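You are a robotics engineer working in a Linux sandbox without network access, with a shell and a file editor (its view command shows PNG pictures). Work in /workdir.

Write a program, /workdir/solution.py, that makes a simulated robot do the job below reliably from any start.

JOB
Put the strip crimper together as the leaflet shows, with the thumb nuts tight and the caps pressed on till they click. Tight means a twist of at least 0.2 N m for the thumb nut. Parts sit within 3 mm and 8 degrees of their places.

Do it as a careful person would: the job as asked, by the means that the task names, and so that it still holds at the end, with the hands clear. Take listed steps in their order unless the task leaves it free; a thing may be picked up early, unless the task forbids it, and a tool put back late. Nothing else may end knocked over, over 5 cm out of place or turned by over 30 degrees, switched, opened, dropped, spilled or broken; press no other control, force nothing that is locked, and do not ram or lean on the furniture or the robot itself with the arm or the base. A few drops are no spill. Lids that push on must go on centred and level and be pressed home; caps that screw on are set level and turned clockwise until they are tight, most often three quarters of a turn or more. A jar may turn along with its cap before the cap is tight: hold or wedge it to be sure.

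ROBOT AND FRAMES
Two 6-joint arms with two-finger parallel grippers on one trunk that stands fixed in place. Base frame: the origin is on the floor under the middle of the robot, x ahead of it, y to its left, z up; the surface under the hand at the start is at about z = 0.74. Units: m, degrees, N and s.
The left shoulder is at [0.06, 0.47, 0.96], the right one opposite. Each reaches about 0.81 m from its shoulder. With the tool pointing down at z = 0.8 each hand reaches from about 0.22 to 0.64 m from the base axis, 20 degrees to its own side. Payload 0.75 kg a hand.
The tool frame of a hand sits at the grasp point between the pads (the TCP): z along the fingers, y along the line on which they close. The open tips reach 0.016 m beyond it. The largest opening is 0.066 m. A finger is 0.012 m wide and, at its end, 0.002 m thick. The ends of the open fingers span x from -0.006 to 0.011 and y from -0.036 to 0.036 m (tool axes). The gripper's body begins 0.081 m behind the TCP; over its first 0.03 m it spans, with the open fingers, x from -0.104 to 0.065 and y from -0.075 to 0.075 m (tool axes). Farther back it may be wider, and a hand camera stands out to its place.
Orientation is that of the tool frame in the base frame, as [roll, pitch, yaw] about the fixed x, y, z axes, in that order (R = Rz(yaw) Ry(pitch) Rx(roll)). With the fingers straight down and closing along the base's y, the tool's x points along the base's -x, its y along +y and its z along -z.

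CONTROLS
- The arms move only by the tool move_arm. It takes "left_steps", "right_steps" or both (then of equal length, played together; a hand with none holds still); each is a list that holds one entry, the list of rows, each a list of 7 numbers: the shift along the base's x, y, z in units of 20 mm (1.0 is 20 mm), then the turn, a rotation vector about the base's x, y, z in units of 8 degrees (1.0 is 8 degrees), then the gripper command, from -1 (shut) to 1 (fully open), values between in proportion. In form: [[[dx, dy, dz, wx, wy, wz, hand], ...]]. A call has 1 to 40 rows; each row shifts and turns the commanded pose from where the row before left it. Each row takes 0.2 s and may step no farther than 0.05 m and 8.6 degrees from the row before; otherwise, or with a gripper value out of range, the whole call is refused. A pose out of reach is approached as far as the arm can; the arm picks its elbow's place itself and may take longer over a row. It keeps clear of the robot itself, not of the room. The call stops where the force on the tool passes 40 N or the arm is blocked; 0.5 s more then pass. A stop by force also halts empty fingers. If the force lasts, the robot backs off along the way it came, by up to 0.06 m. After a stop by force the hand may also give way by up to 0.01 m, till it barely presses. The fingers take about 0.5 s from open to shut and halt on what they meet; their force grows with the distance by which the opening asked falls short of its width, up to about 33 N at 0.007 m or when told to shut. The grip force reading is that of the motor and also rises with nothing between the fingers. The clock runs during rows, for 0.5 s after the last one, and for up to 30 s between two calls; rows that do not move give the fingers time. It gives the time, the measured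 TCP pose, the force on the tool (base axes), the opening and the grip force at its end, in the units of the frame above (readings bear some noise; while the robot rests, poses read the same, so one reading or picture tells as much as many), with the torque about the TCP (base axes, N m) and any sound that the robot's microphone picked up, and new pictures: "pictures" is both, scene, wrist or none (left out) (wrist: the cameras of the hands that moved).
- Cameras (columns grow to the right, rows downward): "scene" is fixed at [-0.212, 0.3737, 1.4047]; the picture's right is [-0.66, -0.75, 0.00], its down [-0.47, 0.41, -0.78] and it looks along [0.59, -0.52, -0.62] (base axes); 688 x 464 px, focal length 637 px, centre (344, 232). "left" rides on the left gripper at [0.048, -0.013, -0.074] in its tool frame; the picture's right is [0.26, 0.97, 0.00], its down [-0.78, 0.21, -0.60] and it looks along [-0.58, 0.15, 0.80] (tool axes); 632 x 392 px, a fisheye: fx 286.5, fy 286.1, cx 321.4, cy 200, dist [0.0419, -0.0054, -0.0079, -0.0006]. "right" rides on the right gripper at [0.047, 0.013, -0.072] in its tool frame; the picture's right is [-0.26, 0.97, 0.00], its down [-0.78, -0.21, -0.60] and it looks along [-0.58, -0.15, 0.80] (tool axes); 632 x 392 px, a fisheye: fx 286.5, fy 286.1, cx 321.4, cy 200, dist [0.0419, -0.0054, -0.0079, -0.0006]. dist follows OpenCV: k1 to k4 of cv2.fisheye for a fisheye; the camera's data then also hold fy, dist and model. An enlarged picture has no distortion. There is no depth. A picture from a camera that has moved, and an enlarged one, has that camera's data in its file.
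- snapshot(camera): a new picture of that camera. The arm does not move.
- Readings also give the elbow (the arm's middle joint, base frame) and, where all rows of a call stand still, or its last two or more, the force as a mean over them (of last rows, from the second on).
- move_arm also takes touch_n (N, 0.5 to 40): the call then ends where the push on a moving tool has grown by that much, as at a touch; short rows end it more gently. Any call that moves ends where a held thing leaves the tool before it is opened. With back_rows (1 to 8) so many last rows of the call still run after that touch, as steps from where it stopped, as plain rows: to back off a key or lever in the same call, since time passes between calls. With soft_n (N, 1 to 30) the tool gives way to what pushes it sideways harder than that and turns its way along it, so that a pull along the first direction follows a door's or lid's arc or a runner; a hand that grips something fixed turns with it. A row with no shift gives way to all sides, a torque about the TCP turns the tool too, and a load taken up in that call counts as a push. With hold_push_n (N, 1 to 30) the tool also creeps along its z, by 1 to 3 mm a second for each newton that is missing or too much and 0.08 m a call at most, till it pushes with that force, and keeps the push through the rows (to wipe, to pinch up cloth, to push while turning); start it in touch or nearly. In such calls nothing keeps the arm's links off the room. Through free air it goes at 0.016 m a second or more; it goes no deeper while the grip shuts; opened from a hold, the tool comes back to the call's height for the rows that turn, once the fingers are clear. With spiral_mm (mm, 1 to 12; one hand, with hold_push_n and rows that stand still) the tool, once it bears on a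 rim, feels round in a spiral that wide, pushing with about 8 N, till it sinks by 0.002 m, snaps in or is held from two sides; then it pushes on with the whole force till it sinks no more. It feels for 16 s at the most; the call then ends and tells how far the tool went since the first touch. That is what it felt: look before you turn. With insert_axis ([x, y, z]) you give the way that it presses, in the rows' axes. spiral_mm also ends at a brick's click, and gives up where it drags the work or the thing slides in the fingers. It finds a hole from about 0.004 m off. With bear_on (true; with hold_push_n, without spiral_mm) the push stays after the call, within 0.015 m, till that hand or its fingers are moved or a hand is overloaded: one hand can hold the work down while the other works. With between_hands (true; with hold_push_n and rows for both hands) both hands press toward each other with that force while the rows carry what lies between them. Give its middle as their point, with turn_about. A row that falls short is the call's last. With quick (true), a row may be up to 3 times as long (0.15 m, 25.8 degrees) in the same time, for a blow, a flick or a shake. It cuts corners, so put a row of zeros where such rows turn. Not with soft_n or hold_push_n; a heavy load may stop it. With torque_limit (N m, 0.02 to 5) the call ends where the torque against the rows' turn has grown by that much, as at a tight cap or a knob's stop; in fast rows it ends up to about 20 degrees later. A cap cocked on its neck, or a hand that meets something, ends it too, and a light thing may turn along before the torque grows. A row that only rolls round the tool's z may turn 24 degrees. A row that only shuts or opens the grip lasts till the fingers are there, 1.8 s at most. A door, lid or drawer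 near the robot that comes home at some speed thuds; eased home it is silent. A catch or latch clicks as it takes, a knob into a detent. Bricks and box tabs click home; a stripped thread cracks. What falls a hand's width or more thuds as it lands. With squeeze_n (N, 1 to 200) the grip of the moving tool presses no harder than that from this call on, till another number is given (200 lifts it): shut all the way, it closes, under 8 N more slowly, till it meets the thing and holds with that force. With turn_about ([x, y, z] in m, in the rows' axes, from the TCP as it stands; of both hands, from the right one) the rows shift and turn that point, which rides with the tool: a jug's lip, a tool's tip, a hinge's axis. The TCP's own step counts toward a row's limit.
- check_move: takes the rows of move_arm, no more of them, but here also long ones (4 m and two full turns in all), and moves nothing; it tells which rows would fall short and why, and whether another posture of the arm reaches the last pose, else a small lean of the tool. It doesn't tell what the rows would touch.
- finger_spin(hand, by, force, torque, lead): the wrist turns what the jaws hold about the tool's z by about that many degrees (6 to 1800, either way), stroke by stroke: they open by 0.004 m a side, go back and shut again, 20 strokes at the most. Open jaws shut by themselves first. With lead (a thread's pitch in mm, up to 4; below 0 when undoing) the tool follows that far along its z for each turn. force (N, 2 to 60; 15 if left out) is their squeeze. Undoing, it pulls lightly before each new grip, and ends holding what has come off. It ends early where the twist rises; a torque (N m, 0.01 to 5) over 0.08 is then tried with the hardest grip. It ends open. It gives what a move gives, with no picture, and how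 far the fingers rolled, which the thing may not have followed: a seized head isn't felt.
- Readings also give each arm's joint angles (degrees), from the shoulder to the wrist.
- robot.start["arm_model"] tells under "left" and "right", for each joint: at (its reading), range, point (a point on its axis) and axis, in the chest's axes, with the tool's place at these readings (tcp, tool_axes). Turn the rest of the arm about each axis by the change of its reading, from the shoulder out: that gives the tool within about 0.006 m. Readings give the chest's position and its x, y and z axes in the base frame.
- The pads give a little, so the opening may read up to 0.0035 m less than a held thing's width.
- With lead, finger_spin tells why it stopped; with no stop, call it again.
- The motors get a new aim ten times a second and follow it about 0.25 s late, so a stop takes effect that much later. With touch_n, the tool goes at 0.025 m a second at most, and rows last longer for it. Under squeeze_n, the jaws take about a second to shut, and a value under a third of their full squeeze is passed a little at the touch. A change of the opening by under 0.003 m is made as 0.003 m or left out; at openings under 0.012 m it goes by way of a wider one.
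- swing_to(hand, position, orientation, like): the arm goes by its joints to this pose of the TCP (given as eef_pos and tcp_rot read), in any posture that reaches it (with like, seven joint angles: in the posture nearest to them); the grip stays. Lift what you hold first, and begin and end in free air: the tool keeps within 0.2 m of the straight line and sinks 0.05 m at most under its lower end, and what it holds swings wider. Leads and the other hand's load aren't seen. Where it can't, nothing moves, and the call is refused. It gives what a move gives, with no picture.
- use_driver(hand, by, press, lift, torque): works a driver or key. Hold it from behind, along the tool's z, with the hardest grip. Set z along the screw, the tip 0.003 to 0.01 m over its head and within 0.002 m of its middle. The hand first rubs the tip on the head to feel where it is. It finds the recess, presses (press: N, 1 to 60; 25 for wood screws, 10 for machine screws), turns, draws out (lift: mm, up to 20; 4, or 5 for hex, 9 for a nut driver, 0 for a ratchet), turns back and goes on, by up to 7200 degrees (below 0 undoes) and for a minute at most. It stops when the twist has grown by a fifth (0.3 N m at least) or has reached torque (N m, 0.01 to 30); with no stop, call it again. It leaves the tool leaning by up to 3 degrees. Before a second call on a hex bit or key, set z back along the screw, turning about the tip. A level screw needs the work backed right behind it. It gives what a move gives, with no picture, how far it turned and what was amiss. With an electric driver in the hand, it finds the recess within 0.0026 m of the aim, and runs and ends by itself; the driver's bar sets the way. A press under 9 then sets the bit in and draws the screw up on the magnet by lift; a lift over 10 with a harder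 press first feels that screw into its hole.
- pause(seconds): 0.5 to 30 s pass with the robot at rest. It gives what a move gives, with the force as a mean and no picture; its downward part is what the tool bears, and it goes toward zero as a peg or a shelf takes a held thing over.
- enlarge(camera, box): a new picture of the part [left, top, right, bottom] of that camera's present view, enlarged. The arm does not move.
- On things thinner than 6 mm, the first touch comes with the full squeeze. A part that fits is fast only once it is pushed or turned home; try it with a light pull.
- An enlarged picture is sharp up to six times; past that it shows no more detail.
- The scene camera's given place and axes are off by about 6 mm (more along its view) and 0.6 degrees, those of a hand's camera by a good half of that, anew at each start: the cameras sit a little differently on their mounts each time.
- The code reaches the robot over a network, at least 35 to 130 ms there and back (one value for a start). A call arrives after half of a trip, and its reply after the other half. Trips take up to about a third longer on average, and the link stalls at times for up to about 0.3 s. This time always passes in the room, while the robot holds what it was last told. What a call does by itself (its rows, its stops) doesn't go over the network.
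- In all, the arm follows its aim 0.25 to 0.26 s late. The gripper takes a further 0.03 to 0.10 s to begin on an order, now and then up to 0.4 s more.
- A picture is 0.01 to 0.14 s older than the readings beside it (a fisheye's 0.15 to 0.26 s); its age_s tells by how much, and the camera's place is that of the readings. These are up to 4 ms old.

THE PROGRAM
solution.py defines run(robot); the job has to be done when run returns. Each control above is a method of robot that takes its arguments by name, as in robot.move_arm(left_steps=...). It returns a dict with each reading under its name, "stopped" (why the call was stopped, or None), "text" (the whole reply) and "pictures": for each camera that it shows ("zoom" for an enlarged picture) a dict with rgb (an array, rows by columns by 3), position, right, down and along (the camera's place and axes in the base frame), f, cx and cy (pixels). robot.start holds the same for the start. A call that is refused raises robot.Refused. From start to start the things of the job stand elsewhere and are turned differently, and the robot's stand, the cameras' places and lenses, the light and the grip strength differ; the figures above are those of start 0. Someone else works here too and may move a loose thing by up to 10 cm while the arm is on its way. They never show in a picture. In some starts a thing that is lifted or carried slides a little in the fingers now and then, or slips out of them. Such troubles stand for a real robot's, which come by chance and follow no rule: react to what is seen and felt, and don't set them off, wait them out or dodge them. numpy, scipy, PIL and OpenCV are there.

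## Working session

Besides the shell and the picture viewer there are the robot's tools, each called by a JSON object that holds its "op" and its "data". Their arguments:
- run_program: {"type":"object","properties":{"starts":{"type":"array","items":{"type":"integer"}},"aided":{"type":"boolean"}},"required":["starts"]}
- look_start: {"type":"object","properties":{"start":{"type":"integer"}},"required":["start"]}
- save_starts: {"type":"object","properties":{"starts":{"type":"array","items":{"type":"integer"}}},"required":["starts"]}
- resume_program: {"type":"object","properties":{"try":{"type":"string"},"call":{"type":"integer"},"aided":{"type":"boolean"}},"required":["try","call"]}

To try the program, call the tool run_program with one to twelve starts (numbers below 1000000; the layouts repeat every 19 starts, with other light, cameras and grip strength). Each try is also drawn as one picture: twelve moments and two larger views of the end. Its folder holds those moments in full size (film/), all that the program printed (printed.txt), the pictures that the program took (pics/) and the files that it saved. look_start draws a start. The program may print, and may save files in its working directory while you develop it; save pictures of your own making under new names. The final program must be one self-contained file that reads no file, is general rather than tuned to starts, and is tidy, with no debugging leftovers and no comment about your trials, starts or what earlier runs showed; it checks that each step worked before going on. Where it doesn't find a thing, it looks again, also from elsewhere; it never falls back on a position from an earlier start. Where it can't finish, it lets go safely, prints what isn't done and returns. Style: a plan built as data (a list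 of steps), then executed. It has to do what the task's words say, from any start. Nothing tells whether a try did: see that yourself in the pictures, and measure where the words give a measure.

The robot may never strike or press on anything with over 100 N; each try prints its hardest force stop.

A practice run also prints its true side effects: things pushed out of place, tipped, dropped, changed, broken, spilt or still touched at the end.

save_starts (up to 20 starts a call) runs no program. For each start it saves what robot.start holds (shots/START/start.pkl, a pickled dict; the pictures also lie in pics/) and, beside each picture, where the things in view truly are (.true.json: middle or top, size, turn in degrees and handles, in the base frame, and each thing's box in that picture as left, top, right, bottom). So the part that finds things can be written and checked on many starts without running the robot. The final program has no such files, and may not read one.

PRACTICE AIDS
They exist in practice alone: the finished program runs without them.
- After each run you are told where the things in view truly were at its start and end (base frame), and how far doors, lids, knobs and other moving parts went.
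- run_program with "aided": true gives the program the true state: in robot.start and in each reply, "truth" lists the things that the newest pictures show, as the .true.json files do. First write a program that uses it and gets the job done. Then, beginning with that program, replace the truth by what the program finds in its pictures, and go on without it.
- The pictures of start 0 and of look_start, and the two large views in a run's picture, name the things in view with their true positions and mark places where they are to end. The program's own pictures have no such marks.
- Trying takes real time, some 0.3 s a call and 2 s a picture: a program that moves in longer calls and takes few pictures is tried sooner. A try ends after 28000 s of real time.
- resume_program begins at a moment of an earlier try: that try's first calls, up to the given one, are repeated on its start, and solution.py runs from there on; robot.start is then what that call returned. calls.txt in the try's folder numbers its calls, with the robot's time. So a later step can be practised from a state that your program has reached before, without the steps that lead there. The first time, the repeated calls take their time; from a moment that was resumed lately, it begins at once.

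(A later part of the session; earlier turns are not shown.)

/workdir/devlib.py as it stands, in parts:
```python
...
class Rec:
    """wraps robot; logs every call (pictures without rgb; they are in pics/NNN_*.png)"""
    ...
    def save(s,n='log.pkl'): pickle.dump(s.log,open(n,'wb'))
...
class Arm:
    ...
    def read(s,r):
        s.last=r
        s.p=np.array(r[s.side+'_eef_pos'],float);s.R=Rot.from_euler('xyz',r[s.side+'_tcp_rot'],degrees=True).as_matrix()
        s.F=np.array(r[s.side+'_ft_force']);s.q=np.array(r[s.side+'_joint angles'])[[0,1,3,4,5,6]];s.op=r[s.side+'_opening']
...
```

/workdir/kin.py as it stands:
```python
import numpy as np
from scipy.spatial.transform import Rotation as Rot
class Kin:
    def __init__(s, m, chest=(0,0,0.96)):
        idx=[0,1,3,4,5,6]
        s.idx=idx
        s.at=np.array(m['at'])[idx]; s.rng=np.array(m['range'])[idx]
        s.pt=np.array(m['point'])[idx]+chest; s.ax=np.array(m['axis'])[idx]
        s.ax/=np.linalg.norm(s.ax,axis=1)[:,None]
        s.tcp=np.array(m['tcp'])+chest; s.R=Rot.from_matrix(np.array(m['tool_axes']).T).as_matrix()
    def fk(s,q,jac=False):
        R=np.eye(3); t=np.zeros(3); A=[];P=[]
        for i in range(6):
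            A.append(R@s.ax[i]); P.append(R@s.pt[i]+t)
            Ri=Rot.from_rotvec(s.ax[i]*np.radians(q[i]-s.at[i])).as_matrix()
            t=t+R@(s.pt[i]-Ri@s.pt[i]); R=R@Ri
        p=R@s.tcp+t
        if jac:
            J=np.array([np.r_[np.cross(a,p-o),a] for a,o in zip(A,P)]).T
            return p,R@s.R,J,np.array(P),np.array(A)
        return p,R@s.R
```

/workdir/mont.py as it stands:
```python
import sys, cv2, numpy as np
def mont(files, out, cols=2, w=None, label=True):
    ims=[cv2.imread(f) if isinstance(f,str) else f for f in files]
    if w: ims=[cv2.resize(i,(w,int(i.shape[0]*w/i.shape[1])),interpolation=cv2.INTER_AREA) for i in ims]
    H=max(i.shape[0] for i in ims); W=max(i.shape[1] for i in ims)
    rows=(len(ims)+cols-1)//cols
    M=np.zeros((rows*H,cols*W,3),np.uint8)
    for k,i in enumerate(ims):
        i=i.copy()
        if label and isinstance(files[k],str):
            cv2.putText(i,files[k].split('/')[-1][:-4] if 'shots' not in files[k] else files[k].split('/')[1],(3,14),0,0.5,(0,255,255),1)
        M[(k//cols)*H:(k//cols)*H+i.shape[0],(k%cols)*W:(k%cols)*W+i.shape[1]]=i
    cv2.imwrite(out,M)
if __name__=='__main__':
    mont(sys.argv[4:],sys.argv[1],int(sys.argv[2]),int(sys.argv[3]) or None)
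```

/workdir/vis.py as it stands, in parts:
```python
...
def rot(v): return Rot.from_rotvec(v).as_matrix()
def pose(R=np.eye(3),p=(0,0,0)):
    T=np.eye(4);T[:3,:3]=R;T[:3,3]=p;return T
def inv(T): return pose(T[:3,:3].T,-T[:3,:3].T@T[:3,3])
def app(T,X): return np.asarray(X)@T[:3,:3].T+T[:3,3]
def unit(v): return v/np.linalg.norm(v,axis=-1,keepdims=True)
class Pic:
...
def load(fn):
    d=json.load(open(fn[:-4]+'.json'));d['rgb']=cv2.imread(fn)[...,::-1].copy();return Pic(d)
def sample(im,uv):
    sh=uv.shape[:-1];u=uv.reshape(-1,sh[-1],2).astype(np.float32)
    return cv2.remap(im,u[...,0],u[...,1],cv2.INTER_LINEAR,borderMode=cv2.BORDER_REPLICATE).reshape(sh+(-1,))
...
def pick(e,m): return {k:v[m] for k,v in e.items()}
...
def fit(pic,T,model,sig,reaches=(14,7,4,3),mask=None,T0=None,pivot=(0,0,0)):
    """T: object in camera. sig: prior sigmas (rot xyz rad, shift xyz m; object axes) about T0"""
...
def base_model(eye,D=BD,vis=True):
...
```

```bash
cd /workdir; for s in 0 1 5 12; do stat -c '%y %n' runs/005_start$s/solution.py $(ls runs/005_start$s/pics/*zoom.png | sed -n '1p;$p') runs/005_start$s/film.png| cut -c12-19,36-; done
python3 - <<'E'
import pickle
Ts,D=pickle.load(open('/workdir/tmp/T2.pkl','rb'))
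s=open('/workdir/vis.py').read()
import re
s=re.sub(r"BD=dict\(.*\)\n","BD=dict(L=.2,W=.12,H=.0144,rho=.00293,xa=.07805,xm=.0218,y1=.02203,xp=.0235,y2=-.038,hs=.06745,hS=.08747,hp=.05348,r=.00296,rt=.00198,c=.00124,R=.00594,Rt=.00453,C=.00165,rp=.00295,rpt=.00198)\n",s)
open('/workdir/vis.py','w').write(s)
E
cat > t3.py <<'E'
from vis import *
from kin import Kin
import glob,pickle,json
from mont import mont
np.set_printoptions(precision=2,suppress=True,linewidth=160)
def ik(k,p,R,q):
    q=np.array(q,float)
    for _ in range(40):
        pp,RR,J,_,_=k.fk(q,True);q+=np.clip(np.degrees(np.linalg.solve(J,np.r_[p-pp,Rot.from_matrix(R@RR.T).as_rotvec()])),-15,15)
    return q
def blue(pic): return pic.L[...,2]-pic.L[...,1]
data={}
for st in (0,1,5,12):
    d=pickle.load(open(f'shots/{st}/start.pkl','rb'));k=Kin(d['arm_model']['right'])
    b=json.load(open(f'shots/{st}/pics/000_right.true.json'))['things'][0];assert b['name']=='crimper base'
    TB=pose(rot(Z*np.radians(b['yaw'])),b['centre'][:2]+[.7416])
    HC=inv(pose(Rot.from_euler('xyz',d['right_tcp_rot'],degrees=True).as_matrix(),d['right_eef_pos']))@Pic(d['pictures']['right']).T
    q=k.at.copy();rows=[];E=np.eye(4)
    for fn in sorted(glob.glob(f'runs/005_start{st}/pics/*zoom.png')):
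        pic=load(fn);H=pic.T@inv(HC);q=ik(k,H[:3,3],H[:3,:3],q)
        T=inv(pose(E[:3,:3]@pic.T[:3,:3],pic.T[:3,3]+E[:3,3]))@TB
        dark=cv2.dilate((pic.V.max(2)<45).astype(np.uint8),np.ones((9,9)))
        mask=lambda X,u:sample(dark,u[None])[0,:,0]>0
        piv=inv(T)[:3,3];best=None
        for tr in range(12):
            T1=T if tr==0 else pose(rot(np.random.randn(3)*.04),np.random.randn(3)*.004)@T
            r=fit(pic,T1,lambda eye:(lambda e:pick(e,e['cue'].any(1)))(base_model(eye)),[.1]*3+[.01]*3,(70,40,20,10),mask,pivot=piv)
            r=r and fit(pic,r['T'],base_model,[.1]*3+[.01]*3,(20,10,6,4,3),mask,T0=T,pivot=piv)
            if r and(best is None or r['frac']>best['frac']):best=r
            if best and best['frac']>.8:break
        r=best;C=TB@inv(r['T'])
        if r['frac']>.7:E=pose(C[:3,:3]@pic.T[:3,:3].T,C[:3,3]-pic.T[:3,3])
        Ht=C@inv(HC);qt=ik(k,Ht[:3,3],Ht[:3,:3],q)
        if st in(0,12) or len(rows)<9: print(st,f"{r['frac']:.2f}",q.round(1),(Ht[:3,3]-H[:3,3])*1e3,Rot.from_matrix(E[:3,:3]).as_rotvec(degrees=True),qt-q)
        rows.append((q.copy(),r['T'],r['frac'],r['cov']))
    data[st]=(rows,HC,TB,d['arm_model']['right'])
pickle.dump(data,open('tmp/K.pkl','wb'))
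E
python3 t3.py
```

```text
18:47:20 runs/005_start0/solution.py
00:00:00 runs/005_start0/pics/002_zoom.png
00:00:00 runs/005_start0/pics/068_zoom.png
00:00:00 runs/005_start0/film.png
18:47:18 runs/005_start1/solution.py
00:00:00 runs/005_start1/pics/002_zoom.png
00:00:00 runs/005_start1/pics/068_zoom.png
00:00:00 runs/005_start1/film.png
18:47:20 runs/005_start5/solution.py
00:00:00 runs/005_start5/pics/002_zoom.png
00:00:00 runs/005_start5/pics/068_zoom.png
00:00:00 runs/005_start5/film.png
18:47:21 runs/005_start12/solution.py
00:00:00 runs/005_start12/pics/002_zoom.png
00:00:00 runs/005_start12/pics/068_zoom.png
00:00:00 runs/005_start12/film.png
0 0.81 [31.1  8.7 89.6  0.6 81.6 -0.1] [ 0.31  0.04 10.36] [-4.03 -2.02  6.03] [ 2.21 -0.01 -1.89 -4.52  2.25 -3.3 ]
0 0.86 [ 30.9  11.9  95.1   1.2  74.1 -70.6] [ 2.99 -2.41 10.65] [-3.59 -2.23  6.58] [ 1.62 -0.39 -1.52 -4.46  1.83 -3.77]
0 0.90 [  31.2   16.4  100.8    0.1   64.3 -139.7] [ 6.1   0.24 11.28] [-3.02 -1.72  7.08] [ 1.36 -0.05 -2.24 -3.95  2.3  -4.07]
0 0.94 [ 27.7  12.4 113.8  25.1  49.6 -79.6] [-1.67 -5.25  5.38] [-2.99 -3.13  7.6 ] [ 1.08 -1.1  -0.51 -4.97  1.37 -3.38]
0 0.95 [ 35.7   2.7 129.5  -1.5  28.7   5.5] [-5.02  2.22  8.44] [-4.14 -2.52  7.63] [ 2.33 -1.51 -0.15 -5.46  2.06 -1.91]
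0 0.92 [ 27.7  14.  107.7  -0.5  58.3  66.2] [ 0.74  4.16 10.61] [-3.61 -1.27  7.51] [ 2.44 -0.35 -1.71 -4.33  2.57 -2.97]
0 0.92 [ 31.5  15.2 101.3  -1.1  64.5 140.3] [ 4.87  4.55 10.34] [-3.24 -1.46  7.17] [ 1.96  0.42 -2.68 -3.9   2.59 -3.67]
0 0.92 [ 32.    2.3 120.7  -9.8  51.5  56.1] [-0.44  4.77 11.16] [-4.2  -1.27  7.29] [ 2.85 -0.57 -1.33 -4.29  2.77 -2.7 ]
0 0.93 [ 30.7  16.3 104.4   0.8  59.4  -0.9] [-0.17  0.3  10.23] [-3.66 -1.85  7.16] [ 2.1  -0.82 -0.92 -4.7   2.03 -2.77]
0 0.93 [ 32.   16.3 104.3   1.   59.4  -1.3] [-0.36  0.58 10.21] [-3.51 -1.88  7.43] [ 2.09 -0.81 -0.94 -4.56  2.03 -3.11]
0 0.93 [ 31.5  16.6 103.8   1.   59.9  -1.2] [-0.9   0.86 10.22] [-3.67 -1.93  7.71] [ 2.25 -0.86 -0.86 -4.75  2.   -3.17]
0 0.93 [ 30.9  16.6 103.9   0.9  59.9  -1.3] [-0.47  0.56 10.41] [-3.56 -1.81  7.45] [ 2.11 -0.84 -0.92 -4.57  2.05 -3.13]
0 0.92 [ 30.2  16.6 103.8   0.8  59.8  -1.2] [-0.58  0.58 10.53] [-3.61 -1.8   7.44] [ 2.13 -0.88 -0.89 -4.61  2.03 -3.08]
0 0.92 [ 29.3  16.6 103.8   1.1  59.9  -1.3] [-0.53  0.43 10.3 ] [-3.63 -1.74  7.42] [ 2.11 -0.86 -0.88 -4.61  2.   -3.08]
0 0.94 [ 29.9  16.6 103.8   1.   59.9  -1.2] [-0.61  0.52 10.21] [-3.59 -1.76  7.43] [ 2.11 -0.85 -0.87 -4.58  1.99 -3.1 ]
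0 0.92 [ 30.7  16.6 103.8   1.   59.9  -1.1] [-0.56  0.45 10.23] [-3.57 -1.8   7.44] [ 2.1  -0.85 -0.88 -4.58  2.01 -3.13]
0 0.93 [ 30.7  17.9 102.6   1.   59.8  -1.1] [-0.54  0.44 10.44] [-3.57 -1.84  7.44] [ 2.08 -0.89 -0.85 -4.61  1.98 -3.11]
0 0.92 [ 30.7  17.9 102.6   1.   59.8  -1.1] [-0.54  0.48 10.2 ] [-3.59 -1.82  7.43] [ 2.09 -0.84 -0.86 -4.62  1.98 -3.09]
0 0.92 [ 30.7  17.9 103.2   1.   59.8  -1.1] [-0.38  0.61 10.38] [-3.51 -1.82  7.47] [ 2.1  -0.87 -0.87 -4.6   1.98 -3.1 ]
0 0.91 [ 30.7  17.1 103.7   1.   59.9  -1.1] [-0.27  0.48 10.26] [-3.54 -1.77  7.47] [ 2.08 -0.81 -0.94 -4.57  2.04 -3.15]
0 0.92 [ 30.7  16.4 104.5   1.   59.9  -1.2] [-0.48  0.45 10.28] [-3.54 -1.76  7.46] [ 2.12 -0.84 -0.91 -4.57  2.05 -3.1 ]
0 0.91 [ 30.7  16.4 104.5   1.   59.9  -1.1] [-0.42  0.43 10.26] [-3.54 -1.76  7.46] [ 2.11 -0.84 -0.91 -4.57  2.05 -3.11]
0 0.93 [ 30.7  16.4 104.1   1.   60.   -1.2] [-0.84  0.42 10.16] [-3.55 -1.8   7.44] [ 2.12 -0.89 -0.8  -4.57  1.97 -3.09]
0 0.90 [ 30.7  16.4 104.    3.6  62.8   3.4] [ 0.33  0.04 10.01] [-3.29 -1.86  7.48] [ 2.07 -0.73 -1.13 -4.57  2.06 -3.13]
0 0.92 [ 30.6  16.5 103.8   2.7  61.8   1.3] [-0.5  -0.01 10.02] [-3.42 -1.76  7.43] [ 2.08 -0.8  -0.97 -4.55  2.09 -3.1 ]
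0 0.92 [ 30.7  16.5 103.7   1.3  60.6  -1. ] [-0.31  0.22 10.38] [-3.53 -1.79  7.41] [ 2.07 -0.83 -0.94 -4.57  2.06 -3.14]
0 0.93 [ 30.7  16.6 103.6  -0.2  58.9  -3.5] [-0.73  0.55 10.47] [-3.7  -1.78  7.38] [ 2.09 -0.88 -0.83 -4.58  2.02 -3.12]
0 0.93 [ 30.7  16.6 103.6  -1.5  57.4  -5.8] [-0.82  0.71 10.53] [-3.83 -1.84  7.37] [ 2.09 -0.93 -0.71 -4.63  1.92 -3.13]
0 0.92 [ 30.7  16.6 103.6  -0.6  58.5  -3.9] [-0.58  0.73 10.44] [-3.72 -1.83  7.39] [ 2.1  -0.88 -0.81 -4.6   1.96 -3.13]
0 0.92 [ 30.7  16.6 103.5   1.   59.9  -1.7] [-0.46  0.31 10.29] [-3.58 -1.83  7.42] [ 2.07 -0.85 -0.88 -4.58  2.   -3.15]
1 0.86 [43.8 19.  77.5  0.8 85.2 -0. ] [-3.13  4.52  5.81] [ 3.55  0.53 -2.01] [-0.62 -1.46  1.15  2.98 -1.79  0.99]
1 0.89 [ 43.7  19.6  83.6   1.   78.3 -70.4] [-2.17  4.96  6.11] [ 3.43  0.59 -2.2 ] [-0.65 -1.25  0.78  3.   -1.49  0.82]
1 0.95 [  44.    23.3   89.6   -0.2   68.7 -139.4] [-1.97  6.04  5.95] [ 3.26  0.43 -2.57] [-0.46 -1.17  0.68  2.9  -1.47  0.96]
1 0.96 [ 41.1  20.6 101.1  23.   53.6 -76.3] [2.28 2.04 8.13] [ 2.77  0.41 -3.4 ] [-0.83 -1.38  1.18  3.11 -1.57  0.4 ]
1 0.93 [ 49.   10.3 118.7  -2.2  32.1   6.8] [-2.52  1.77  7.1 ] [ 3.51  0.78 -3.16] [-0.45 -1.69  1.34  3.45 -1.78  0.59]
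1 0.89 [41.2 19.2 99.2 -0.6 61.3 67.2] [-3.28  5.    5.6 ] [ 3.35  0.16 -2.77] [-0.42 -1.55  1.29  2.98 -1.82  0.92]
1 0.92 [ 44.2  21.9  90.8  -1.3  68.2 140.7] [-3.43  6.39  5.8 ] [ 3.37  0.35 -2.5 ] [-0.3  -1.35  0.96  2.88 -1.7   1.1 ]
1 0.92 [ 46.3   8.3 112.3  -9.8  54.2  58.1] [-5.24  5.47  5.13] [ 3.69  0.6  -2.79] [-0.26 -1.57  0.96  3.19 -1.53  1.12]
1 0.95 [43.6 23.  93.5  0.5 63.8 -0.6] [-2.56  4.19  5.72] [ 3.35  0.36 -2.74] [-0.58 -1.52  1.35  3.02 -1.88  0.75]
5 0.76 [ 40.   -0.7 102.7   0.6  78.7  -0.3] [ 0.86 -3.7   0.68] [-2.17 -1.03  3.44] [ 0.81  0.04 -0.15 -2.41  0.72 -2.15]
5 0.80 [ 39.6   1.3 108.8   1.   70.5 -70.4] [ 5.08 -2.98  0.84] [-2.06 -1.15  3.76] [ 0.45  0.57 -0.86 -2.5   0.72 -2.46]
5 0.92 [  40.3    6.8  114.6   -0.    60.  -139.7] [6.44 1.71 0.95] [-1.75 -1.08  3.95] [ 0.73  1.05 -1.62 -2.42  0.85 -1.99]
5 0.94 [ 36.5   4.  125.   26.5  46.9 -81.8] [ 1.14 -3.22 -2.8 ] [-1.54 -1.48  4.49] [ 0.36  0.55 -0.6  -2.58  0.6  -2.45]
5 0.93 [ 46.8  -6.9 140.3  -3.4  27.    9.3] [-1.57 -0.85 -1.05] [-2.25 -1.22  4.09] [ 0.91  0.16 -0.06 -2.59  0.68 -1.53]
5 0.91 [ 36.4   3.6 121.8  -0.5  54.4  66.2] [-2.22  1.23  0.59] [-2.11 -0.8   4.58] [ 1.75  0.08 -0.2  -2.64  0.72 -1.32]
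5 0.89 [ 40.7   5.2 115.4  -1.1  60.3 140.8] [1.81 3.99 0.76] [-1.84 -0.97  4.23] [ 1.51  0.81 -1.2  -2.36  0.82 -1.56]
5 0.87 [ 43.2  -9.1 133.1 -10.4  50.5  59.2] [-0.77  0.46  1.23] [-2.19 -0.86  4.12] [ 1.52  0.07 -0.15 -2.35  0.78 -1.43]
5 0.90 [ 39.7   6.6 117.8   0.6  55.6  -0.8] [-0.01 -2.97  0.58] [-1.91 -0.84  4.3 ] [ 0.81 -0.05 -0.04 -2.44  0.67 -2.12]
12 0.80 [24.8 24.3 67.6  0.5 88.  -0.1] [0.45 0.91 3.63] [-2.53  0.1   1.81] [ 1.02  1.07 -2.39 -2.25  2.47 -0.77]
12 0.82 [ 24.5  26.5  73.    1.   81.3 -70.4] [-1.56 -0.87  3.91] [-2.48 -0.02  2.11] [ 0.94  0.25 -1.15 -2.31  1.93 -0.82]
12 0.90 [  24.9   30.1   79.3    0.3   72.5 -139.9] [ 1.18 -2.9   6.94] [-1.88 -0.6   2.3 ] [ 0.47 -0.33 -0.82 -2.11  1.39 -1.17]
12 0.94 [ 22.   24.2  95.8  23.5  55.1 -76.2] [-3.91 -1.54  2.04] [-1.98 -0.09  2.97] [ 0.67 -0.2  -0.62 -2.47  1.78 -0.53]
12 0.95 [ 27.5  14.2 113.5  -0.4  33.2   2.8] [-1.79  1.2   2.73] [-2.49  0.    2.85] [ 0.93 -0.04 -0.87 -2.53  2.08 -0.45]
12 0.90 [21.9 27.3 86.4 -0.7 66.5 66.7] [ 2.85 -0.37  4.31] [-2.4   0.35  2.57] [ 0.73  0.86 -2.3  -2.25  2.64 -1.04]
12 0.91 [ 25.2  28.8  79.7  -0.9  72.9 140.2] [ 2.84 -3.13  4.53] [-2.24  0.26  2.36] [ 0.35  0.73 -2.07 -2.04  2.49 -1.47]
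12 0.89 [ 24.8  15.6 102.7  -9.3  56.5  54.7] [2.41 0.47 4.65] [-2.52  0.31  2.51] [ 0.85  0.6  -1.77 -2.1   2.39 -1.08]
12 0.92 [24.5 29.4 82.9  0.4 67.7 -0.4] [-0.23  0.63  3.62] [-2.47  0.23  2.51] [ 0.98  0.54 -1.64 -2.3   2.35 -0.7 ]
12 0.93 [26.  29.5 82.7  0.6 67.8 -0.5] [0.01 0.54 3.94] [-2.41  0.1   2.51] [ 0.95  0.5  -1.64 -2.27  2.3  -0.74]
12 0.94 [25.6 29.7 82.4  0.6 68.1 -0.6] [0.08 0.54 4.11] [-2.41  0.11  2.51] [ 0.95  0.5  -1.68 -2.27  2.33 -0.75]
12 0.93 [24.7 29.7 82.4  0.6 67.9 -0.6] [-0.14  0.81  4.02] [-2.41  0.11  2.49] [ 0.99  0.47 -1.61 -2.29  2.26 -0.68]
12 0.92 [23.9 29.7 82.4  0.6 68.1 -0.6] [0.23 0.75 4.02] [-2.41  0.14  2.5 ] [ 0.97  0.52 -1.7  -2.29  2.29 -0.71]
12 0.92 [23.2 29.7 82.4  0.6 67.8 -0.7] [0.06 0.95 3.79] [-2.43  0.18  2.5 ] [ 1.    0.53 -1.68 -2.31  2.28 -0.67]
12 0.92 [23.6 29.7 82.4  0.6 68.  -0.6] [0.11 0.64 3.98] [-2.43  0.15  2.49] [ 0.97  0.5  -1.65 -2.32  2.27 -0.69]
12 0.91 [24.4 29.7 82.4  0.5 68.  -0.7] [0.3  0.43 3.93] [-2.26  0.22  2.39] [ 0.86  0.54 -1.71 -2.11  2.32 -0.77]
12 0.93 [24.4 30.9 81.5  0.5 68.  -0.7] [0.06 0.82 4.08] [-2.41  0.13  2.5 ] [ 0.98  0.5  -1.68 -2.3   2.31 -0.69]
12 0.93 [24.4 30.9 81.4  0.5 68.  -0.7] [0.01 0.87 4.12] [-2.41  0.13  2.5 ] [ 0.99  0.49 -1.68 -2.3   2.31 -0.69]
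12 0.93 [24.4 30.9 82.   0.5 68.  -0.7] [0.24 0.69 4.15] [-2.41  0.14  2.52] [ 0.96  0.51 -1.7  -2.3   2.33 -0.7 ]
12 0.93 [24.4 30.4 82.6  0.5 68.  -0.7] [0.19 0.69 4.11] [-2.41  0.17  2.53] [ 0.97  0.52 -1.71 -2.3   2.35 -0.71]
12 0.93 [24.4 29.6 83.5  0.5 68.  -0.7] [0.42 0.89 4.13] [-2.41  0.15  2.56] [ 0.99  0.56 -1.77 -2.3   2.36 -0.72]
12 0.93 [24.4 29.5 83.5  0.5 68.  -0.7] [0.4 0.8 4.1] [-2.41  0.15  2.56] [ 0.98  0.55 -1.75 -2.31  2.34 -0.72]
12 0.93 [24.4 29.6 83.   0.5 67.9 -0.7] [0.03 0.86 4.05] [-2.43  0.2   2.53] [ 0.99  0.54 -1.73 -2.29  2.39 -0.71]
12 0.92 [24.4 29.5 82.9  3.5 70.7  3.9] [1.05 0.16 3.86] [-2.44  0.03  2.61] [ 0.94  0.64 -1.9  -2.45  2.35 -0.67]
12 0.93 [24.4 29.6 82.8  1.8 69.5  1.9] [0.04 0.51 4.11] [-2.38  0.25  2.53] [ 0.95  0.56 -1.79 -2.26  2.46 -0.71]
12 0.92 [24.4 29.6 82.8  0.7 68.3 -0.8] [-0.25  1.28  4.  ] [-2.28  0.29  2.51] [ 0.98  0.55 -1.74 -2.1   2.41 -0.76]
12 0.93 [24.4 29.6 82.5 -0.9 67.  -2.7] [-0.2   0.94  4.03] [-2.46  0.12  2.25] [ 1.01  0.45 -1.56 -2.31  2.23 -0.46]
12 0.94 [24.4 29.6 82.5 -2.1 64.8 -5.4] [-0.26  1.2   4.03] [-2.51  0.14  2.45] [ 1.02  0.45 -1.56 -2.3   2.26 -0.71]
12 0.92 [24.5 29.6 82.5 -1.1 66.2 -2.9] [-0.18  0.77  4.15] [-2.46  0.13  2.46] [ 0.98  0.43 -1.54 -2.29  2.25 -0.72]
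12 0.91 [24.5 29.6 82.5  0.3 68.  -0.8] [0.17 0.61 4.02] [-2.44  0.15  2.49] [ 0.96  0.52 -1.69 -2.31  2.32 -0.72]
```

```bash
cd /workdir; cat > t4.py <<'E'
from vis import *
from kin import Kin
import pickle
from scipy.optimize import least_squares
np.set_printoptions(precision=2,suppress=True,linewidth=160)
data=pickle.load(open('tmp/K.pkl','rb'))
for flex in (0,1):
  for st,(rows,HC,TB,am) in data.items():
    k=Kin(am);rows=rows[:10]
    def grav(q):
        p,R,J,P,A=k.fk(q,True)
        coms=[(P[1]+P[2])/2,(P[2]+P[4])/2,(P[4]+p)/2];ms=[.8,.9,.9];first=[1,2,4]
        return np.array([sum(np.cross(c-P[i],[0,0,-9.8*m])@A[i] for c,m,f in zip(coms,ms,first) if f>=i) for i in range(6)])
    G=[grav(r[0]) for r in rows]
    def res(x,show=False):
        out=[x[:6]/3,x[6:9]/.4,x[9:12]/3,x[12:15]/[.4,.4,.4],x[15:]/[1e-3,1,1,1,1,1e-3]]
        B=TB@pose(rot(Z*np.radians(x[14])),[x[12]*1e-3,x[13]*1e-3,0])
        for (q,T,fr,cov),g in zip(rows,G):
            p,R=k.fk(q+x[:6]+flex*x[15:]*g);C=pose(R,p)@HC@pose(rot(np.radians(x[6:9])),x[9:12]*1e-3)
            E=inv(T)@inv(C)@B;e=np.r_[Rot.from_matrix(E[:3,:3]).as_rotvec(degrees=True),(app(E,[0,0,.06])-[0,0,.06])*1e3]
            out.append(e/[.1,.1,.1,.25,.25,.25])
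        return np.concatenate(out)
    s=least_squares(res,np.zeros(21));x=s.x
    print(st,'off',x[:6],'cam',x[6:12],'base',x[12:15],'flex',x[15:],'\n   rms',(s.fun[21:].reshape(-1,6)*[.1,.1,.1,.25,.25,.25]).std(0))
print(G[0],G[4])
E
python3 t4.py
```

```text
0 off [ 1.66  0.52 -0.61 -4.17  0.28 -4.02] cam [ -0.    -0.22  -0.27   0.64   3.87 -10.62] base [-0.71 -0.22  0.49] flex [0. 0. 0. 0. 0. 0.] 
   rms [0.04 0.05 0.11 0.18 0.41 0.37]
1 off [-0.37 -0.84  0.81  2.84 -2.01  0.99] cam [ 0.    0.09  0.1  -0.81  1.29 -2.99] base [-1.41  0.04  0.06] flex [0. 0. 0. 0. 0. 0.] 
   rms [0.07 0.04 0.09 0.38 0.52 0.35]
5 off [ 0.98  0.57 -0.58 -2.38  0.5  -2.1 ] cam [ 0.07 -0.06 -0.05 -1.96 -1.97 -3.12] base [ 0.03 -0.57  0.16] flex [0. 0. 0. 0. 0. 0.] 
   rms [0.07 0.09 0.15 0.24 0.24 0.28]
12 off [ 0.61  0.43 -0.56 -2.08  1.13 -0.56] cam [ 0.08 -0.16 -0.18  2.38  2.9  -4.02] base [-1.32 -0.32 -0.5 ] flex [0. 0. 0. 0. 0. 0.] 
   rms [0.09 0.18 0.05 0.71 0.57 0.9 ]
0 off [ 1.68  0.96 -0.93 -4.19  0.32 -4.01] cam [ -0.03  -0.21  -0.26   0.61   3.83 -10.5 ] base [-0.3  -0.14  0.49] flex [ 0.   -0.06  0.06  0.44  0.29  0.  ] 
   rms [0.04 0.05 0.11 0.15 0.41 0.26]
1 off [-0.39 -1.81  1.6   2.87 -1.85  1.07] cam [-0.01  0.07  0.09 -0.74  0.42 -1.96] base [-0.67  0.01 -0.03] flex [-0.    0.1  -0.19  1.07 -0.17  0.  ] 
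   rms [0.08 0.07 0.07 0.23 0.53 0.18]
5 off [ 0.99  0.77 -0.66 -2.4   0.54 -2.15] cam [ 0.07 -0.04 -0.04 -1.98 -2.09 -2.89] base [ 0.04 -0.24  0.23] flex [-0.   -0.04 -0.    0.16  0.43  0.  ] 
   rms [0.05 0.09 0.15 0.21 0.23 0.19]
12 off [ 0.62  1.66 -1.79 -2.11  0.95 -0.58] cam [ 0.09 -0.15 -0.17  2.32  4.   -5.33] base [-0.44 -0.07 -0.47] flex [ 0.   -0.13  0.3  -1.03  0.14  0.  ] 
   rms [0.09 0.17 0.06 0.69 0.51 0.79]
[ 0.    7.8   3.97 -0.01  0.    0.  ] [0.   6.26 3.43 0.   0.29 0.  ]
```

```bash
cd /workdir
cat > arm1.py <<'E'
import numpy as np, cv2
from scipy.spatial.transform import Rotation as Rot
from vis import pose,inv,app,unit,Z
def rot(v): return cv2.Rodrigues(np.asarray(v,float))[0]
def rotvec(R): return Rot.from_matrix(R).as_rotvec()
def down(yaw,tilt=0.): return rot(Z*np.radians(yaw))@rot([0,-np.radians(tilt),0])@np.diag([-1.,1,-1])
class Arm:
    def __init__(s,robot,side):
        s.robot,s.side=robot,side;m=robot.start['arm_model'][side];i=[0,1,3,4,5,6];ch=np.array([0,0,.96])
        s.q0=np.radians(m['at'])[i];s.pt=np.array(m['point'])[i]+ch;s.ax=unit(np.array(m['axis'])[i])
        s.home=pose(Rot.from_matrix(np.array(m['tool_axes']).T).as_matrix(),m['tcp']+ch)
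        s.q=s.q0.copy();s.read(robot.start);s.aim=s.T.copy();s.grip=1.
        s.x=np.radians([[0]*6,[.15,.7,.6,.3,.3,.3]]).T;s.P=np.tile(np.diag(np.radians([.5,.2])**2),(6,1,1));s.hist=[]
    def fk(s,q,jac=False):
        T=np.eye(4);A=[];P=[]
        for a,p,d in zip(s.ax,s.pt,q-s.q0):
            A.append(T[:3,:3]@a);P.append(app(T,p));R=rot(a*d);T=T@pose(R,p-R@p)
        T=T@s.home
        return (T,np.c_[np.cross(A,T[:3,3]-P),A].T) if jac else T
    def ik(s,T,q):
        for _ in range(40):
            F,J=s.fk(q,True);e=np.r_[T[:3,3]-F[:3,3],rotvec(T[:3,:3]@F[:3,:3].T)]
            if abs(e).max()<1e-6:break
            d=np.linalg.solve(J.T@J+1e-6*np.eye(6),J.T@e);q=q+d*min(1,.3/abs(d).max())
        return q
    def read(s,r):
        s.last=r;s.T=pose(Rot.from_euler('xyz',r[s.side+'_tcp_rot'],degrees=True).as_matrix(),r[s.side+'_eef_pos'])
        s.q=s.ik(s.T,np.radians(r[s.side+'_joint angles'])[[0,1,3,4,5,6]]);s.F=np.array(r[s.side+'_ft_force']);s.op=r[s.side+'_opening']
    def send(s,us,**kw):
        rows=[]
        for u in us:
            T=s.fk(u);rows.append([float(v) for v in np.r_[(T[:3,3]-s.aim[:3,3])/.02,np.degrees(rotvec(T[:3,:3]@s.aim[:3,:3].T))/8,s.grip]]);s.aim=T
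        r=s.robot.move_arm(**{s.side+'_steps':[rows]},**kw);s.read(r);return r
    def go(s,T,v=.03,w=6.,hold=1,relax=True,**kw):
        d=T[:3,3]-s.T[:3,3];rv=rotvec(T[:3,:3]@s.T[:3,:3].T)
        n=max(1,int(np.ceil(max(np.linalg.norm(d)/v,np.degrees(np.linalg.norm(rv))/w))))
        q=q_from=s.q;sg=np.zeros(6);us=[]
        for k in range(1,n+1):
            qn=s.ik(pose(rot(rv*k/n)@s.T[:3,:3],s.T[:3,3]+d*k/n),q);dq=qn-q;q=qn
            sg=np.where(abs(dq)>np.radians(.02)/n,np.sign(dq),sg);us.append(q+s.x[:,0]+sg*s.x[:,1])
        u=us[-1];us+=[u]*hold
        if relax:us.append(q+s.x[:,0])
        r=s.send(us,**kw)
        for i in range(6):
            s.P[i]+=np.diag(np.radians([.01+2*np.linalg.norm(d)+.2*np.linalg.norm(rv),.005+.5*np.linalg.norm(d)])**2)
            if sg[i]:
                h=np.array([1,sg[i]]);K=s.P[i]@h/(h@s.P[i]@h+np.radians(.05)**2);s.x[i]+=K*(u[i]-s.q[i]-h@s.x[i]);s.P[i]-=np.outer(K,h@s.P[i])
        s.hist.append(dict(q_from=q_from,q=q,got=s.q,u=u,us=us,sg=sg,x=s.x.copy(),err=s.T[:3,3]-T[:3,3],d=d,n=n,hold=hold,relax=relax,t=r['clock']))
        return r
E
cat > solution.py <<'E'
import sys,os
sys.path.insert(0,'/workdir')
from devlib import Rec,pickle,np
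from arm1 import *
def run(robot):
    robot=Rec(robot)
    try: main(robot)
    finally: robot.save()
def main(robot):
    a=Arm(robot,'right');rng=np.random.default_rng(0)
    b=[t for t in robot.start['truth'] if t['name']=='crimper base'][0]
    B=np.array(b['centre'][:2]+[0]);az=np.degrees(np.arctan2(B[1]+.47,B[0]-.06))
    for hold,relax in [(1,True),(0,False),(2,True),(1,False)]:
        for rep in range(2):
            R=down(az+rng.uniform(-60,60));p=B+[rng.uniform(-.06,.04),rng.uniform(-.05,.05),.92]
            a.go(pose(R,p),hold=hold,relax=relax);e=[]
            for d in [[0,0,0],[0,0,-20],[0,0,0],[1,0,-10],[0,1,0],[-2,0,0],[0,-1,-5],[0,0,-3],[0,0,-3],[0,0,0]]:
                p=p+np.array(d)*1e-3;a.go(pose(R,p),v=.006,hold=hold,relax=relax);e.append(np.linalg.norm(a.hist[-1]['err'][:2])*1e3)
            print(hold,relax,np.round(e,1))
    pickle.dump(a.hist,open('hist.pkl','wb'))
E
```

```text
(no output)
```

{"op": "run_program", "data": {"starts": [0,12], "aided": true}}

```text
start 0: the program ran to its end; ended at 115 s after 88 calls; force stops 0; side effects: none; picture: runs/006_start0/film.png
truly, at the start (base frame, m): crimper base middle [0.406, -0.259, 0.784], turned 20.0 degrees; steel bush middle [0.455, -0.065, 0.761], turned -90.0 degrees; bronze collar middle [0.305, -0.065, 0.748], turned -90.0 degrees; spacer sleeve middle [0.348, 0.04, 0.761], turned -151.0 degrees; guide roller middle [0.344, 0.198, 0.755], turned 31.0 degrees; bronze collar middle [0.305, -0.445, 0.748], turned -90.0 degrees; spacer sleeve middle [0.305, -0.497, 0.761], turned -90.0 degrees; guide roller middle [0.271, -0.604, 0.759], turned -167.0 degrees; plain fluted roller middle [0.38, -0.055, 0.756], turned -90.0 degrees; driving roller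 middle [0.372, -0.455, 0.767], turned -90.0 degrees; bridge plate middle [0.46, -0.525, 0.756], turned -90.0 degrees; turning knob middle [0.365, -0.593, 0.754], turned -17.0 degrees; guide cap middle [0.261, 0.039, 0.75], turned -29.0 degrees; guide cap middle [0.313, -0.681, 0.746], turned 174.0 degrees; thumb nut middle [0.291, 0.193, 0.747], turned 144.0 degrees; thumb nut middle [0.401, 0.002, 0.751], turned -63.0 degrees
truly, at the end (base frame, m): crimper base middle [0.406, -0.259, 0.784], turned 20.0 degrees; steel bush middle [0.455, -0.065, 0.761], turned -90.0 degrees; bronze collar middle [0.305, -0.065, 0.748], turned -90.0 degrees; spacer sleeve middle [0.348, 0.04, 0.761], turned -151.0 degrees; guide roller middle [0.344, 0.198, 0.755], turned 31.0 degrees; bronze collar middle [0.305, -0.445, 0.748], turned -90.0 degrees; spacer sleeve middle [0.305, -0.497, 0.761], turned -90.0 degrees; guide roller middle [0.271, -0.604, 0.759], turned -167.0 degrees; plain fluted roller middle [0.38, -0.055, 0.756], turned -90.0 degrees; driving roller middle [0.372, -0.455, 0.767], turned -90.0 degrees; bridge plate middle [0.46, -0.525, 0.756], turned -90.0 degrees; turning knob middle [0.365, -0.593, 0.754], turned -17.0 degrees; guide cap middle [0.261, 0.039, 0.75], turned -29.0 degrees; guide cap middle [0.313, -0.681, 0.746], turned 174.0 degrees; thumb nut middle [0.291, 0.193, 0.747], turned 144.0 degrees; thumb nut middle [0.401, 0.002, 0.751], turned -63.0 degrees
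1 True [3.3 0.3 1.2 1.1 0.8 2.  0.5 1.1 0.4 2.3]
1 True [1.1 1.9 1.2 0.4 0.8 2.1 1.4 0.6 1.6 1.3]
0 False [1.1 0.5 3.  0.8 0.4 0.9 0.6 1.9 1.  1.1]
0 False [1.9 1.5 1.4 1.3 1.1 1.6 0.9 0.7 0.5 1.2]
2 True [1.  2.7 1.4 0.8 0.6 1.4 1.5 2.  1.5 1.1]
2 True [1.6 1.2 0.6 1.7 0.2 1.2 3.3 1.3 1.3 1. ]
1 False [1.  0.4 0.5 0.9 0.5 0.8 1.1 1.  0.8 2.3]
1 False [1.5 1.3 0.8 1.1 1.  0.5 0.2 0.6 0.6 1. ]

start 12: the program ran to its end; ended at 116 s after 88 calls; force stops 0; side effects: none; picture: runs/006_start12/film.png
truly, at the start (base frame, m): crimper base middle [0.495, -0.268, 0.784], turned 9.0 degrees; steel bush middle [0.565, -0.071, 0.761], turned -90.0 degrees; bronze collar middle [0.415, -0.072, 0.748], turned -90.0 degrees; spacer sleeve middle [0.372, 0.095, 0.761], turned -27.0 degrees; guide roller middle [0.42, 0.211, 0.755], turned -156.0 degrees; bronze collar middle [0.406, -0.427, 0.748], turned -93.0 degrees; spacer sleeve middle [0.404, -0.479, 0.761], turned -93.0 degrees; guide roller middle [0.472, -0.507, 0.759], turned 38.0 degrees; plain fluted roller middle [0.49, -0.061, 0.756], turned -90.0 degrees; driving roller middle [0.473, -0.441, 0.767], turned -93.0 degrees; bridge plate middle [0.557, -0.515, 0.756], turned -93.0 degrees; turning knob middle [0.366, -0.685, 0.75], turned 144.0 degrees; guide cap middle [0.321, 0.061, 0.746], turned 172.0 degrees; guide cap middle [0.477, -0.689, 0.746], turned 5.0 degrees; thumb nut middle [0.407, 0.006, 0.751], turned 18.0 degrees; thumb nut middle [0.316, 0.106, 0.747], turned -27.0 degrees
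truly, at the end (base frame, m): crimper base middle [0.495, -0.268, 0.784], turned 9.0 degrees; steel bush middle [0.565, -0.071, 0.761], turned -90.0 degrees; bronze collar middle [0.415, -0.072, 0.748], turned -90.0 degrees; spacer sleeve middle [0.372, 0.095, 0.761], turned -27.0 degrees; guide roller middle [0.42, 0.211, 0.755], turned -156.0 degrees; bronze collar middle [0.406, -0.427, 0.748], turned -93.0 degrees; spacer sleeve middle [0.404, -0.479, 0.761], turned -93.0 degrees; guide roller middle [0.472, -0.507, 0.759], turned 38.0 degrees; plain fluted roller middle [0.49, -0.061, 0.756], turned -90.0 degrees; driving roller middle [0.473, -0.441, 0.767], turned -93.0 degrees; bridge plate middle [0.557, -0.515, 0.756], turned -93.0 degrees; turning knob middle [0.366, -0.685, 0.75], turned 144.0 degrees; guide cap middle [0.321, 0.061, 0.746], turned 172.0 degrees; guide cap middle [0.477, -0.689, 0.746], turned 5.0 degrees; thumb nut middle [0.407, 0.006, 0.751], turned 18.0 degrees; thumb nut middle [0.316, 0.106, 0.747], turned -27.0 degrees
1 True [3.4 1.4 0.4 1.2 1.1 1.4 1.  0.8 0.2 0.8]
1 True [1.2 0.5 1.  1.2 0.6 1.7 0.6 1.4 0.2 0.5]
0 False [0.6 1.4 0.8 0.4 1.3 1.8 0.7 0.7 0.9 1.6]
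0 False [0.5 1.8 1.2 0.4 1.1 0.7 1.8 1.8 1.4 1.7]
2 True [1.1 0.5 1.7 0.3 0.4 1.1 1.4 1.  0.3 2.8]
2 True [0.8 0.5 0.6 0.5 2.  1.4 1.2 0.6 0.6 0.2]
1 False [1.8 0.8 1.  0.8 0.3 0.7 1.9 1.4 0.2 0.5]
1 False [2.3 0.8 0.3 1.1 0.7 0.9 0.6 0.6 0.4 0.1]
```

```bash
cd /workdir; python3 - <<'E'
import pickle,numpy as np
np.set_printoptions(precision=2,suppress=True,linewidth=200,sign=' ',floatmode='fixed')
h=pickle.load(open('runs/006_start0/hist.pkl','rb'))
D=np.degrees
for i in list(range(22,44))+list(range(66,77)):
    r=h[i];print(r['n'],r['hold'],int(r['relax']),'want',D(r['q']-r['q_from'])[:5],'err',D(r['got']-r['q'])[:5],'u-got',D(r['u']-r['got']))
print(D(h[-1]['x']).T)
E
```

```text
12 0 0 want [-3.53 -7.43  3.11 -0.21  4.39] err [-0.46  0.05 -0.56  0.94  1.14] u-got [ 0.13 -0.83  0.21 -0.96 -0.39  0.48]
1 0 0 want [ 0.46 -0.05  0.56 -0.94 -1.14] err [-0.23  0.02 -0.07  0.39 -0.17] u-got [ 0.62 -0.85  0.27 -1.33 -0.71  1.21]
4 0 0 want [ 0.23  1.49  1.95 -0.39 -3.21] err [-0.08  0.20  0.19  0.08 -0.28] u-got [ 0.64  0.63  0.04 -1.23 -0.47  1.26]
1 0 0 want [ 0.08 -0.20 -0.19 -0.08  0.28] err [ 0.11  0.21 -0.75  0.05  0.34] u-got [ 0.50 -1.11 -0.32 -1.25 -0.56  1.14]
3 0 0 want [-0.18  0.76  1.37 -0.05 -1.93] err [-0.07  0.25 -0.24 -0.05  0.19] u-got [ 0.25  0.38  0.46 -1.17 -0.82  0.79]
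1 0 0 want [ 0.19 -0.16  0.11  0.05 -0.14] err [ 0.02  0.13 -0.03  0.08  0.02] u-got [ 0.56 -1.21  0.39 -0.90 -0.76  1.27]
1 0 0 want [ 0.12 -0.42  0.48 -0.08 -0.19] err [-0.13  0.10 -0.21  0.11  0.12] u-got [ 0.70 -1.26  0.57 -1.32 -0.87  1.25]
1 0 0 want [ 0.01  0.24  0.74 -0.11 -1.00] err [ 0.02 -0.31  0.13 -0.08  0.07] u-got [ 0.41  0.77  0.31 -1.17 -0.85  0.80]
1 0 0 want [-0.02  0.58  0.11  0.08 -0.56] err [ 0.04 -0.40  0.70 -0.06 -0.52] u-got [ 0.20  1.00 -0.31 -0.82 -0.29  1.11]
1 0 0 want [-0.04  0.67 -0.48  0.06  0.02] err [ 0.08  0.19  0.11 -0.08 -0.01] u-got [ 0.14  0.57 -0.69 -0.77 -0.39  0.56]
1 0 0 want [-0.08 -0.19 -0.11  0.08  0.01] err [-0.03 -0.22  0.04  0.41 -0.05] u-got [ 0.21 -0.89 -0.68 -1.23 -0.47  0.81]
7 0 0 want [-7.32 -5.92  0.58 -0.44  5.54] err [-0.43  0.26 -0.83  0.08  1.11] u-got [ 0.62 -1.26  0.17 -1.34 -1.50  1.19]
1 0 0 want [ 0.43 -0.26  0.83 -0.08 -1.11] err [ 0.25 -0.12 -0.25  0.06  0.45] u-got [ 0.75 -1.14  1.15 -1.39 -2.10  1.41]
4 0 0 want [-0.25  1.70  2.12 -0.06 -3.91] err [ 0.01  0.27  0.15 -0.06  0.07] u-got [ 0.54  0.27  0.94 -1.30 -2.08  1.00]
1 0 0 want [-0.01 -0.27 -0.15  0.06 -0.07] err [ 0.01  0.07 -0.06  0.24 -0.24] u-got [ 0.65 -1.34  0.20 -1.26 -1.82  1.65]
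2 0 0 want [-0.07  0.95  0.68 -0.24 -1.39] err [ 0.04  0.11  0.35 -0.14 -0.28] u-got [ 0.51  0.19  0.66 -1.21 -1.68  1.69]
1 0 0 want [ 0.09 -0.05 -0.45  0.14  0.31] err [-0.11  0.07  0.15 -0.04 -0.09] u-got [ 0.88 -1.41 -0.07 -1.14 -1.34  1.45]
1 0 0 want [ 0.22 -0.37  0.31  0.04 -0.07] err [ 0.03  0.03 -0.20 -0.07 -0.14] u-got [ 0.82 -1.40  0.99 -1.09 -1.67  1.16]
2 0 0 want [-0.16  0.36  0.70  0.07 -0.75] err [ 0.07  0.19 -0.14  0.00 -0.05] u-got [ 0.48  0.04  1.01 -1.13 -1.70  1.08]
1 0 0 want [-0.07  0.09  0.37 -0.00 -0.46] err [ 0.09 -0.04  0.11  0.00 -0.07] u-got [ 0.42  0.17  0.82 -1.20 -1.67  1.00]
1 0 0 want [-0.09  0.32  0.12 -0.00 -0.44] err [-0.01 -0.05  0.03  0.06  0.10] u-got [ 0.48  0.19  0.86 -1.26 -1.81  1.06]
1 0 0 want [ 0.01  0.05 -0.03 -0.06 -0.10] err [ 0.05  0.09 -0.26 -0.06  0.09] u-got [ 0.60  0.08  0.30 -1.21 -1.83  1.23]
3 1 0 want [ -3.62 -13.81  12.21  -0.04   1.75] err [-0.20 -0.22 -0.50  0.28  0.53] u-got [ 0.13 -0.45  0.07 -0.58 -0.04  0.15]
1 1 0 want [ 0.20  0.22  0.50 -0.28 -0.53] err [-0.02  0.26  0.11  0.25 -0.03] u-got [ 0.36  0.96 -0.06 -0.82 -0.11  0.78]
3 1 0 want [ 0.02  1.49  1.77 -0.25 -3.61] err [-0.02  0.11  0.15  0.04 -0.17] u-got [ 0.26  0.90 -0.16 -0.74  0.05  0.95]
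1 1 0 want [ 0.02 -0.11 -0.15 -0.04  0.17] err [-0.06 -0.31 -0.00  0.10 -0.04] u-got [ 0.41 -0.24 -1.14 -0.83  0.08  1.04]
3 1 0 want [-0.01  1.42  0.65 -0.10 -1.71] err [ 0.14 -0.01  0.08 -0.18  0.09] u-got [ 0.13  1.00 -0.18 -0.58 -0.09  0.67]
1 1 0 want [-0.00  0.08 -0.18  0.18 -0.06] err [-0.02  0.12  0.09 -0.11 -0.18] u-got [ 0.29  0.87 -1.25 -0.35  0.13  0.41]
1 1 0 want [ 0.16 -0.42  0.33  0.11  0.06] err [ 0.16 -0.07  0.04 -0.11  0.07] u-got [ 0.22 -0.31 -0.19 -0.26  0.01  0.38]
1 1 0 want [-0.30  0.50  0.47  0.11 -1.01] err [ 0.12 -0.01 -0.07  0.08  0.27] u-got [-0.04  0.96 -0.09 -0.39 -0.27  0.45]
1 1 0 want [-0.12  0.32  0.31 -0.08 -0.82] err [-0.21  0.02 -0.30  0.12  0.56] u-got [ 0.21  0.94  0.16 -0.78 -0.67  0.91]
1 1 0 want [ 0.21  0.30  0.52 -0.12 -1.10] err [ 0.01 -0.21  0.17 -0.15 -0.02] u-got [ 0.29  1.16 -0.20 -0.57 -0.29  0.54]
1 1 0 want [-0.01  0.21 -0.17  0.15  0.02] err [-0.00  0.11 -0.39  0.15  0.03] u-got [ 0.20  0.91 -0.79 -0.48 -0.23  0.50]
[[-0.04 -0.07 -0.53  0.04  0.24  0.16]
 [ 0.17  0.69  0.30  0.16  0.05  0.17]]
```

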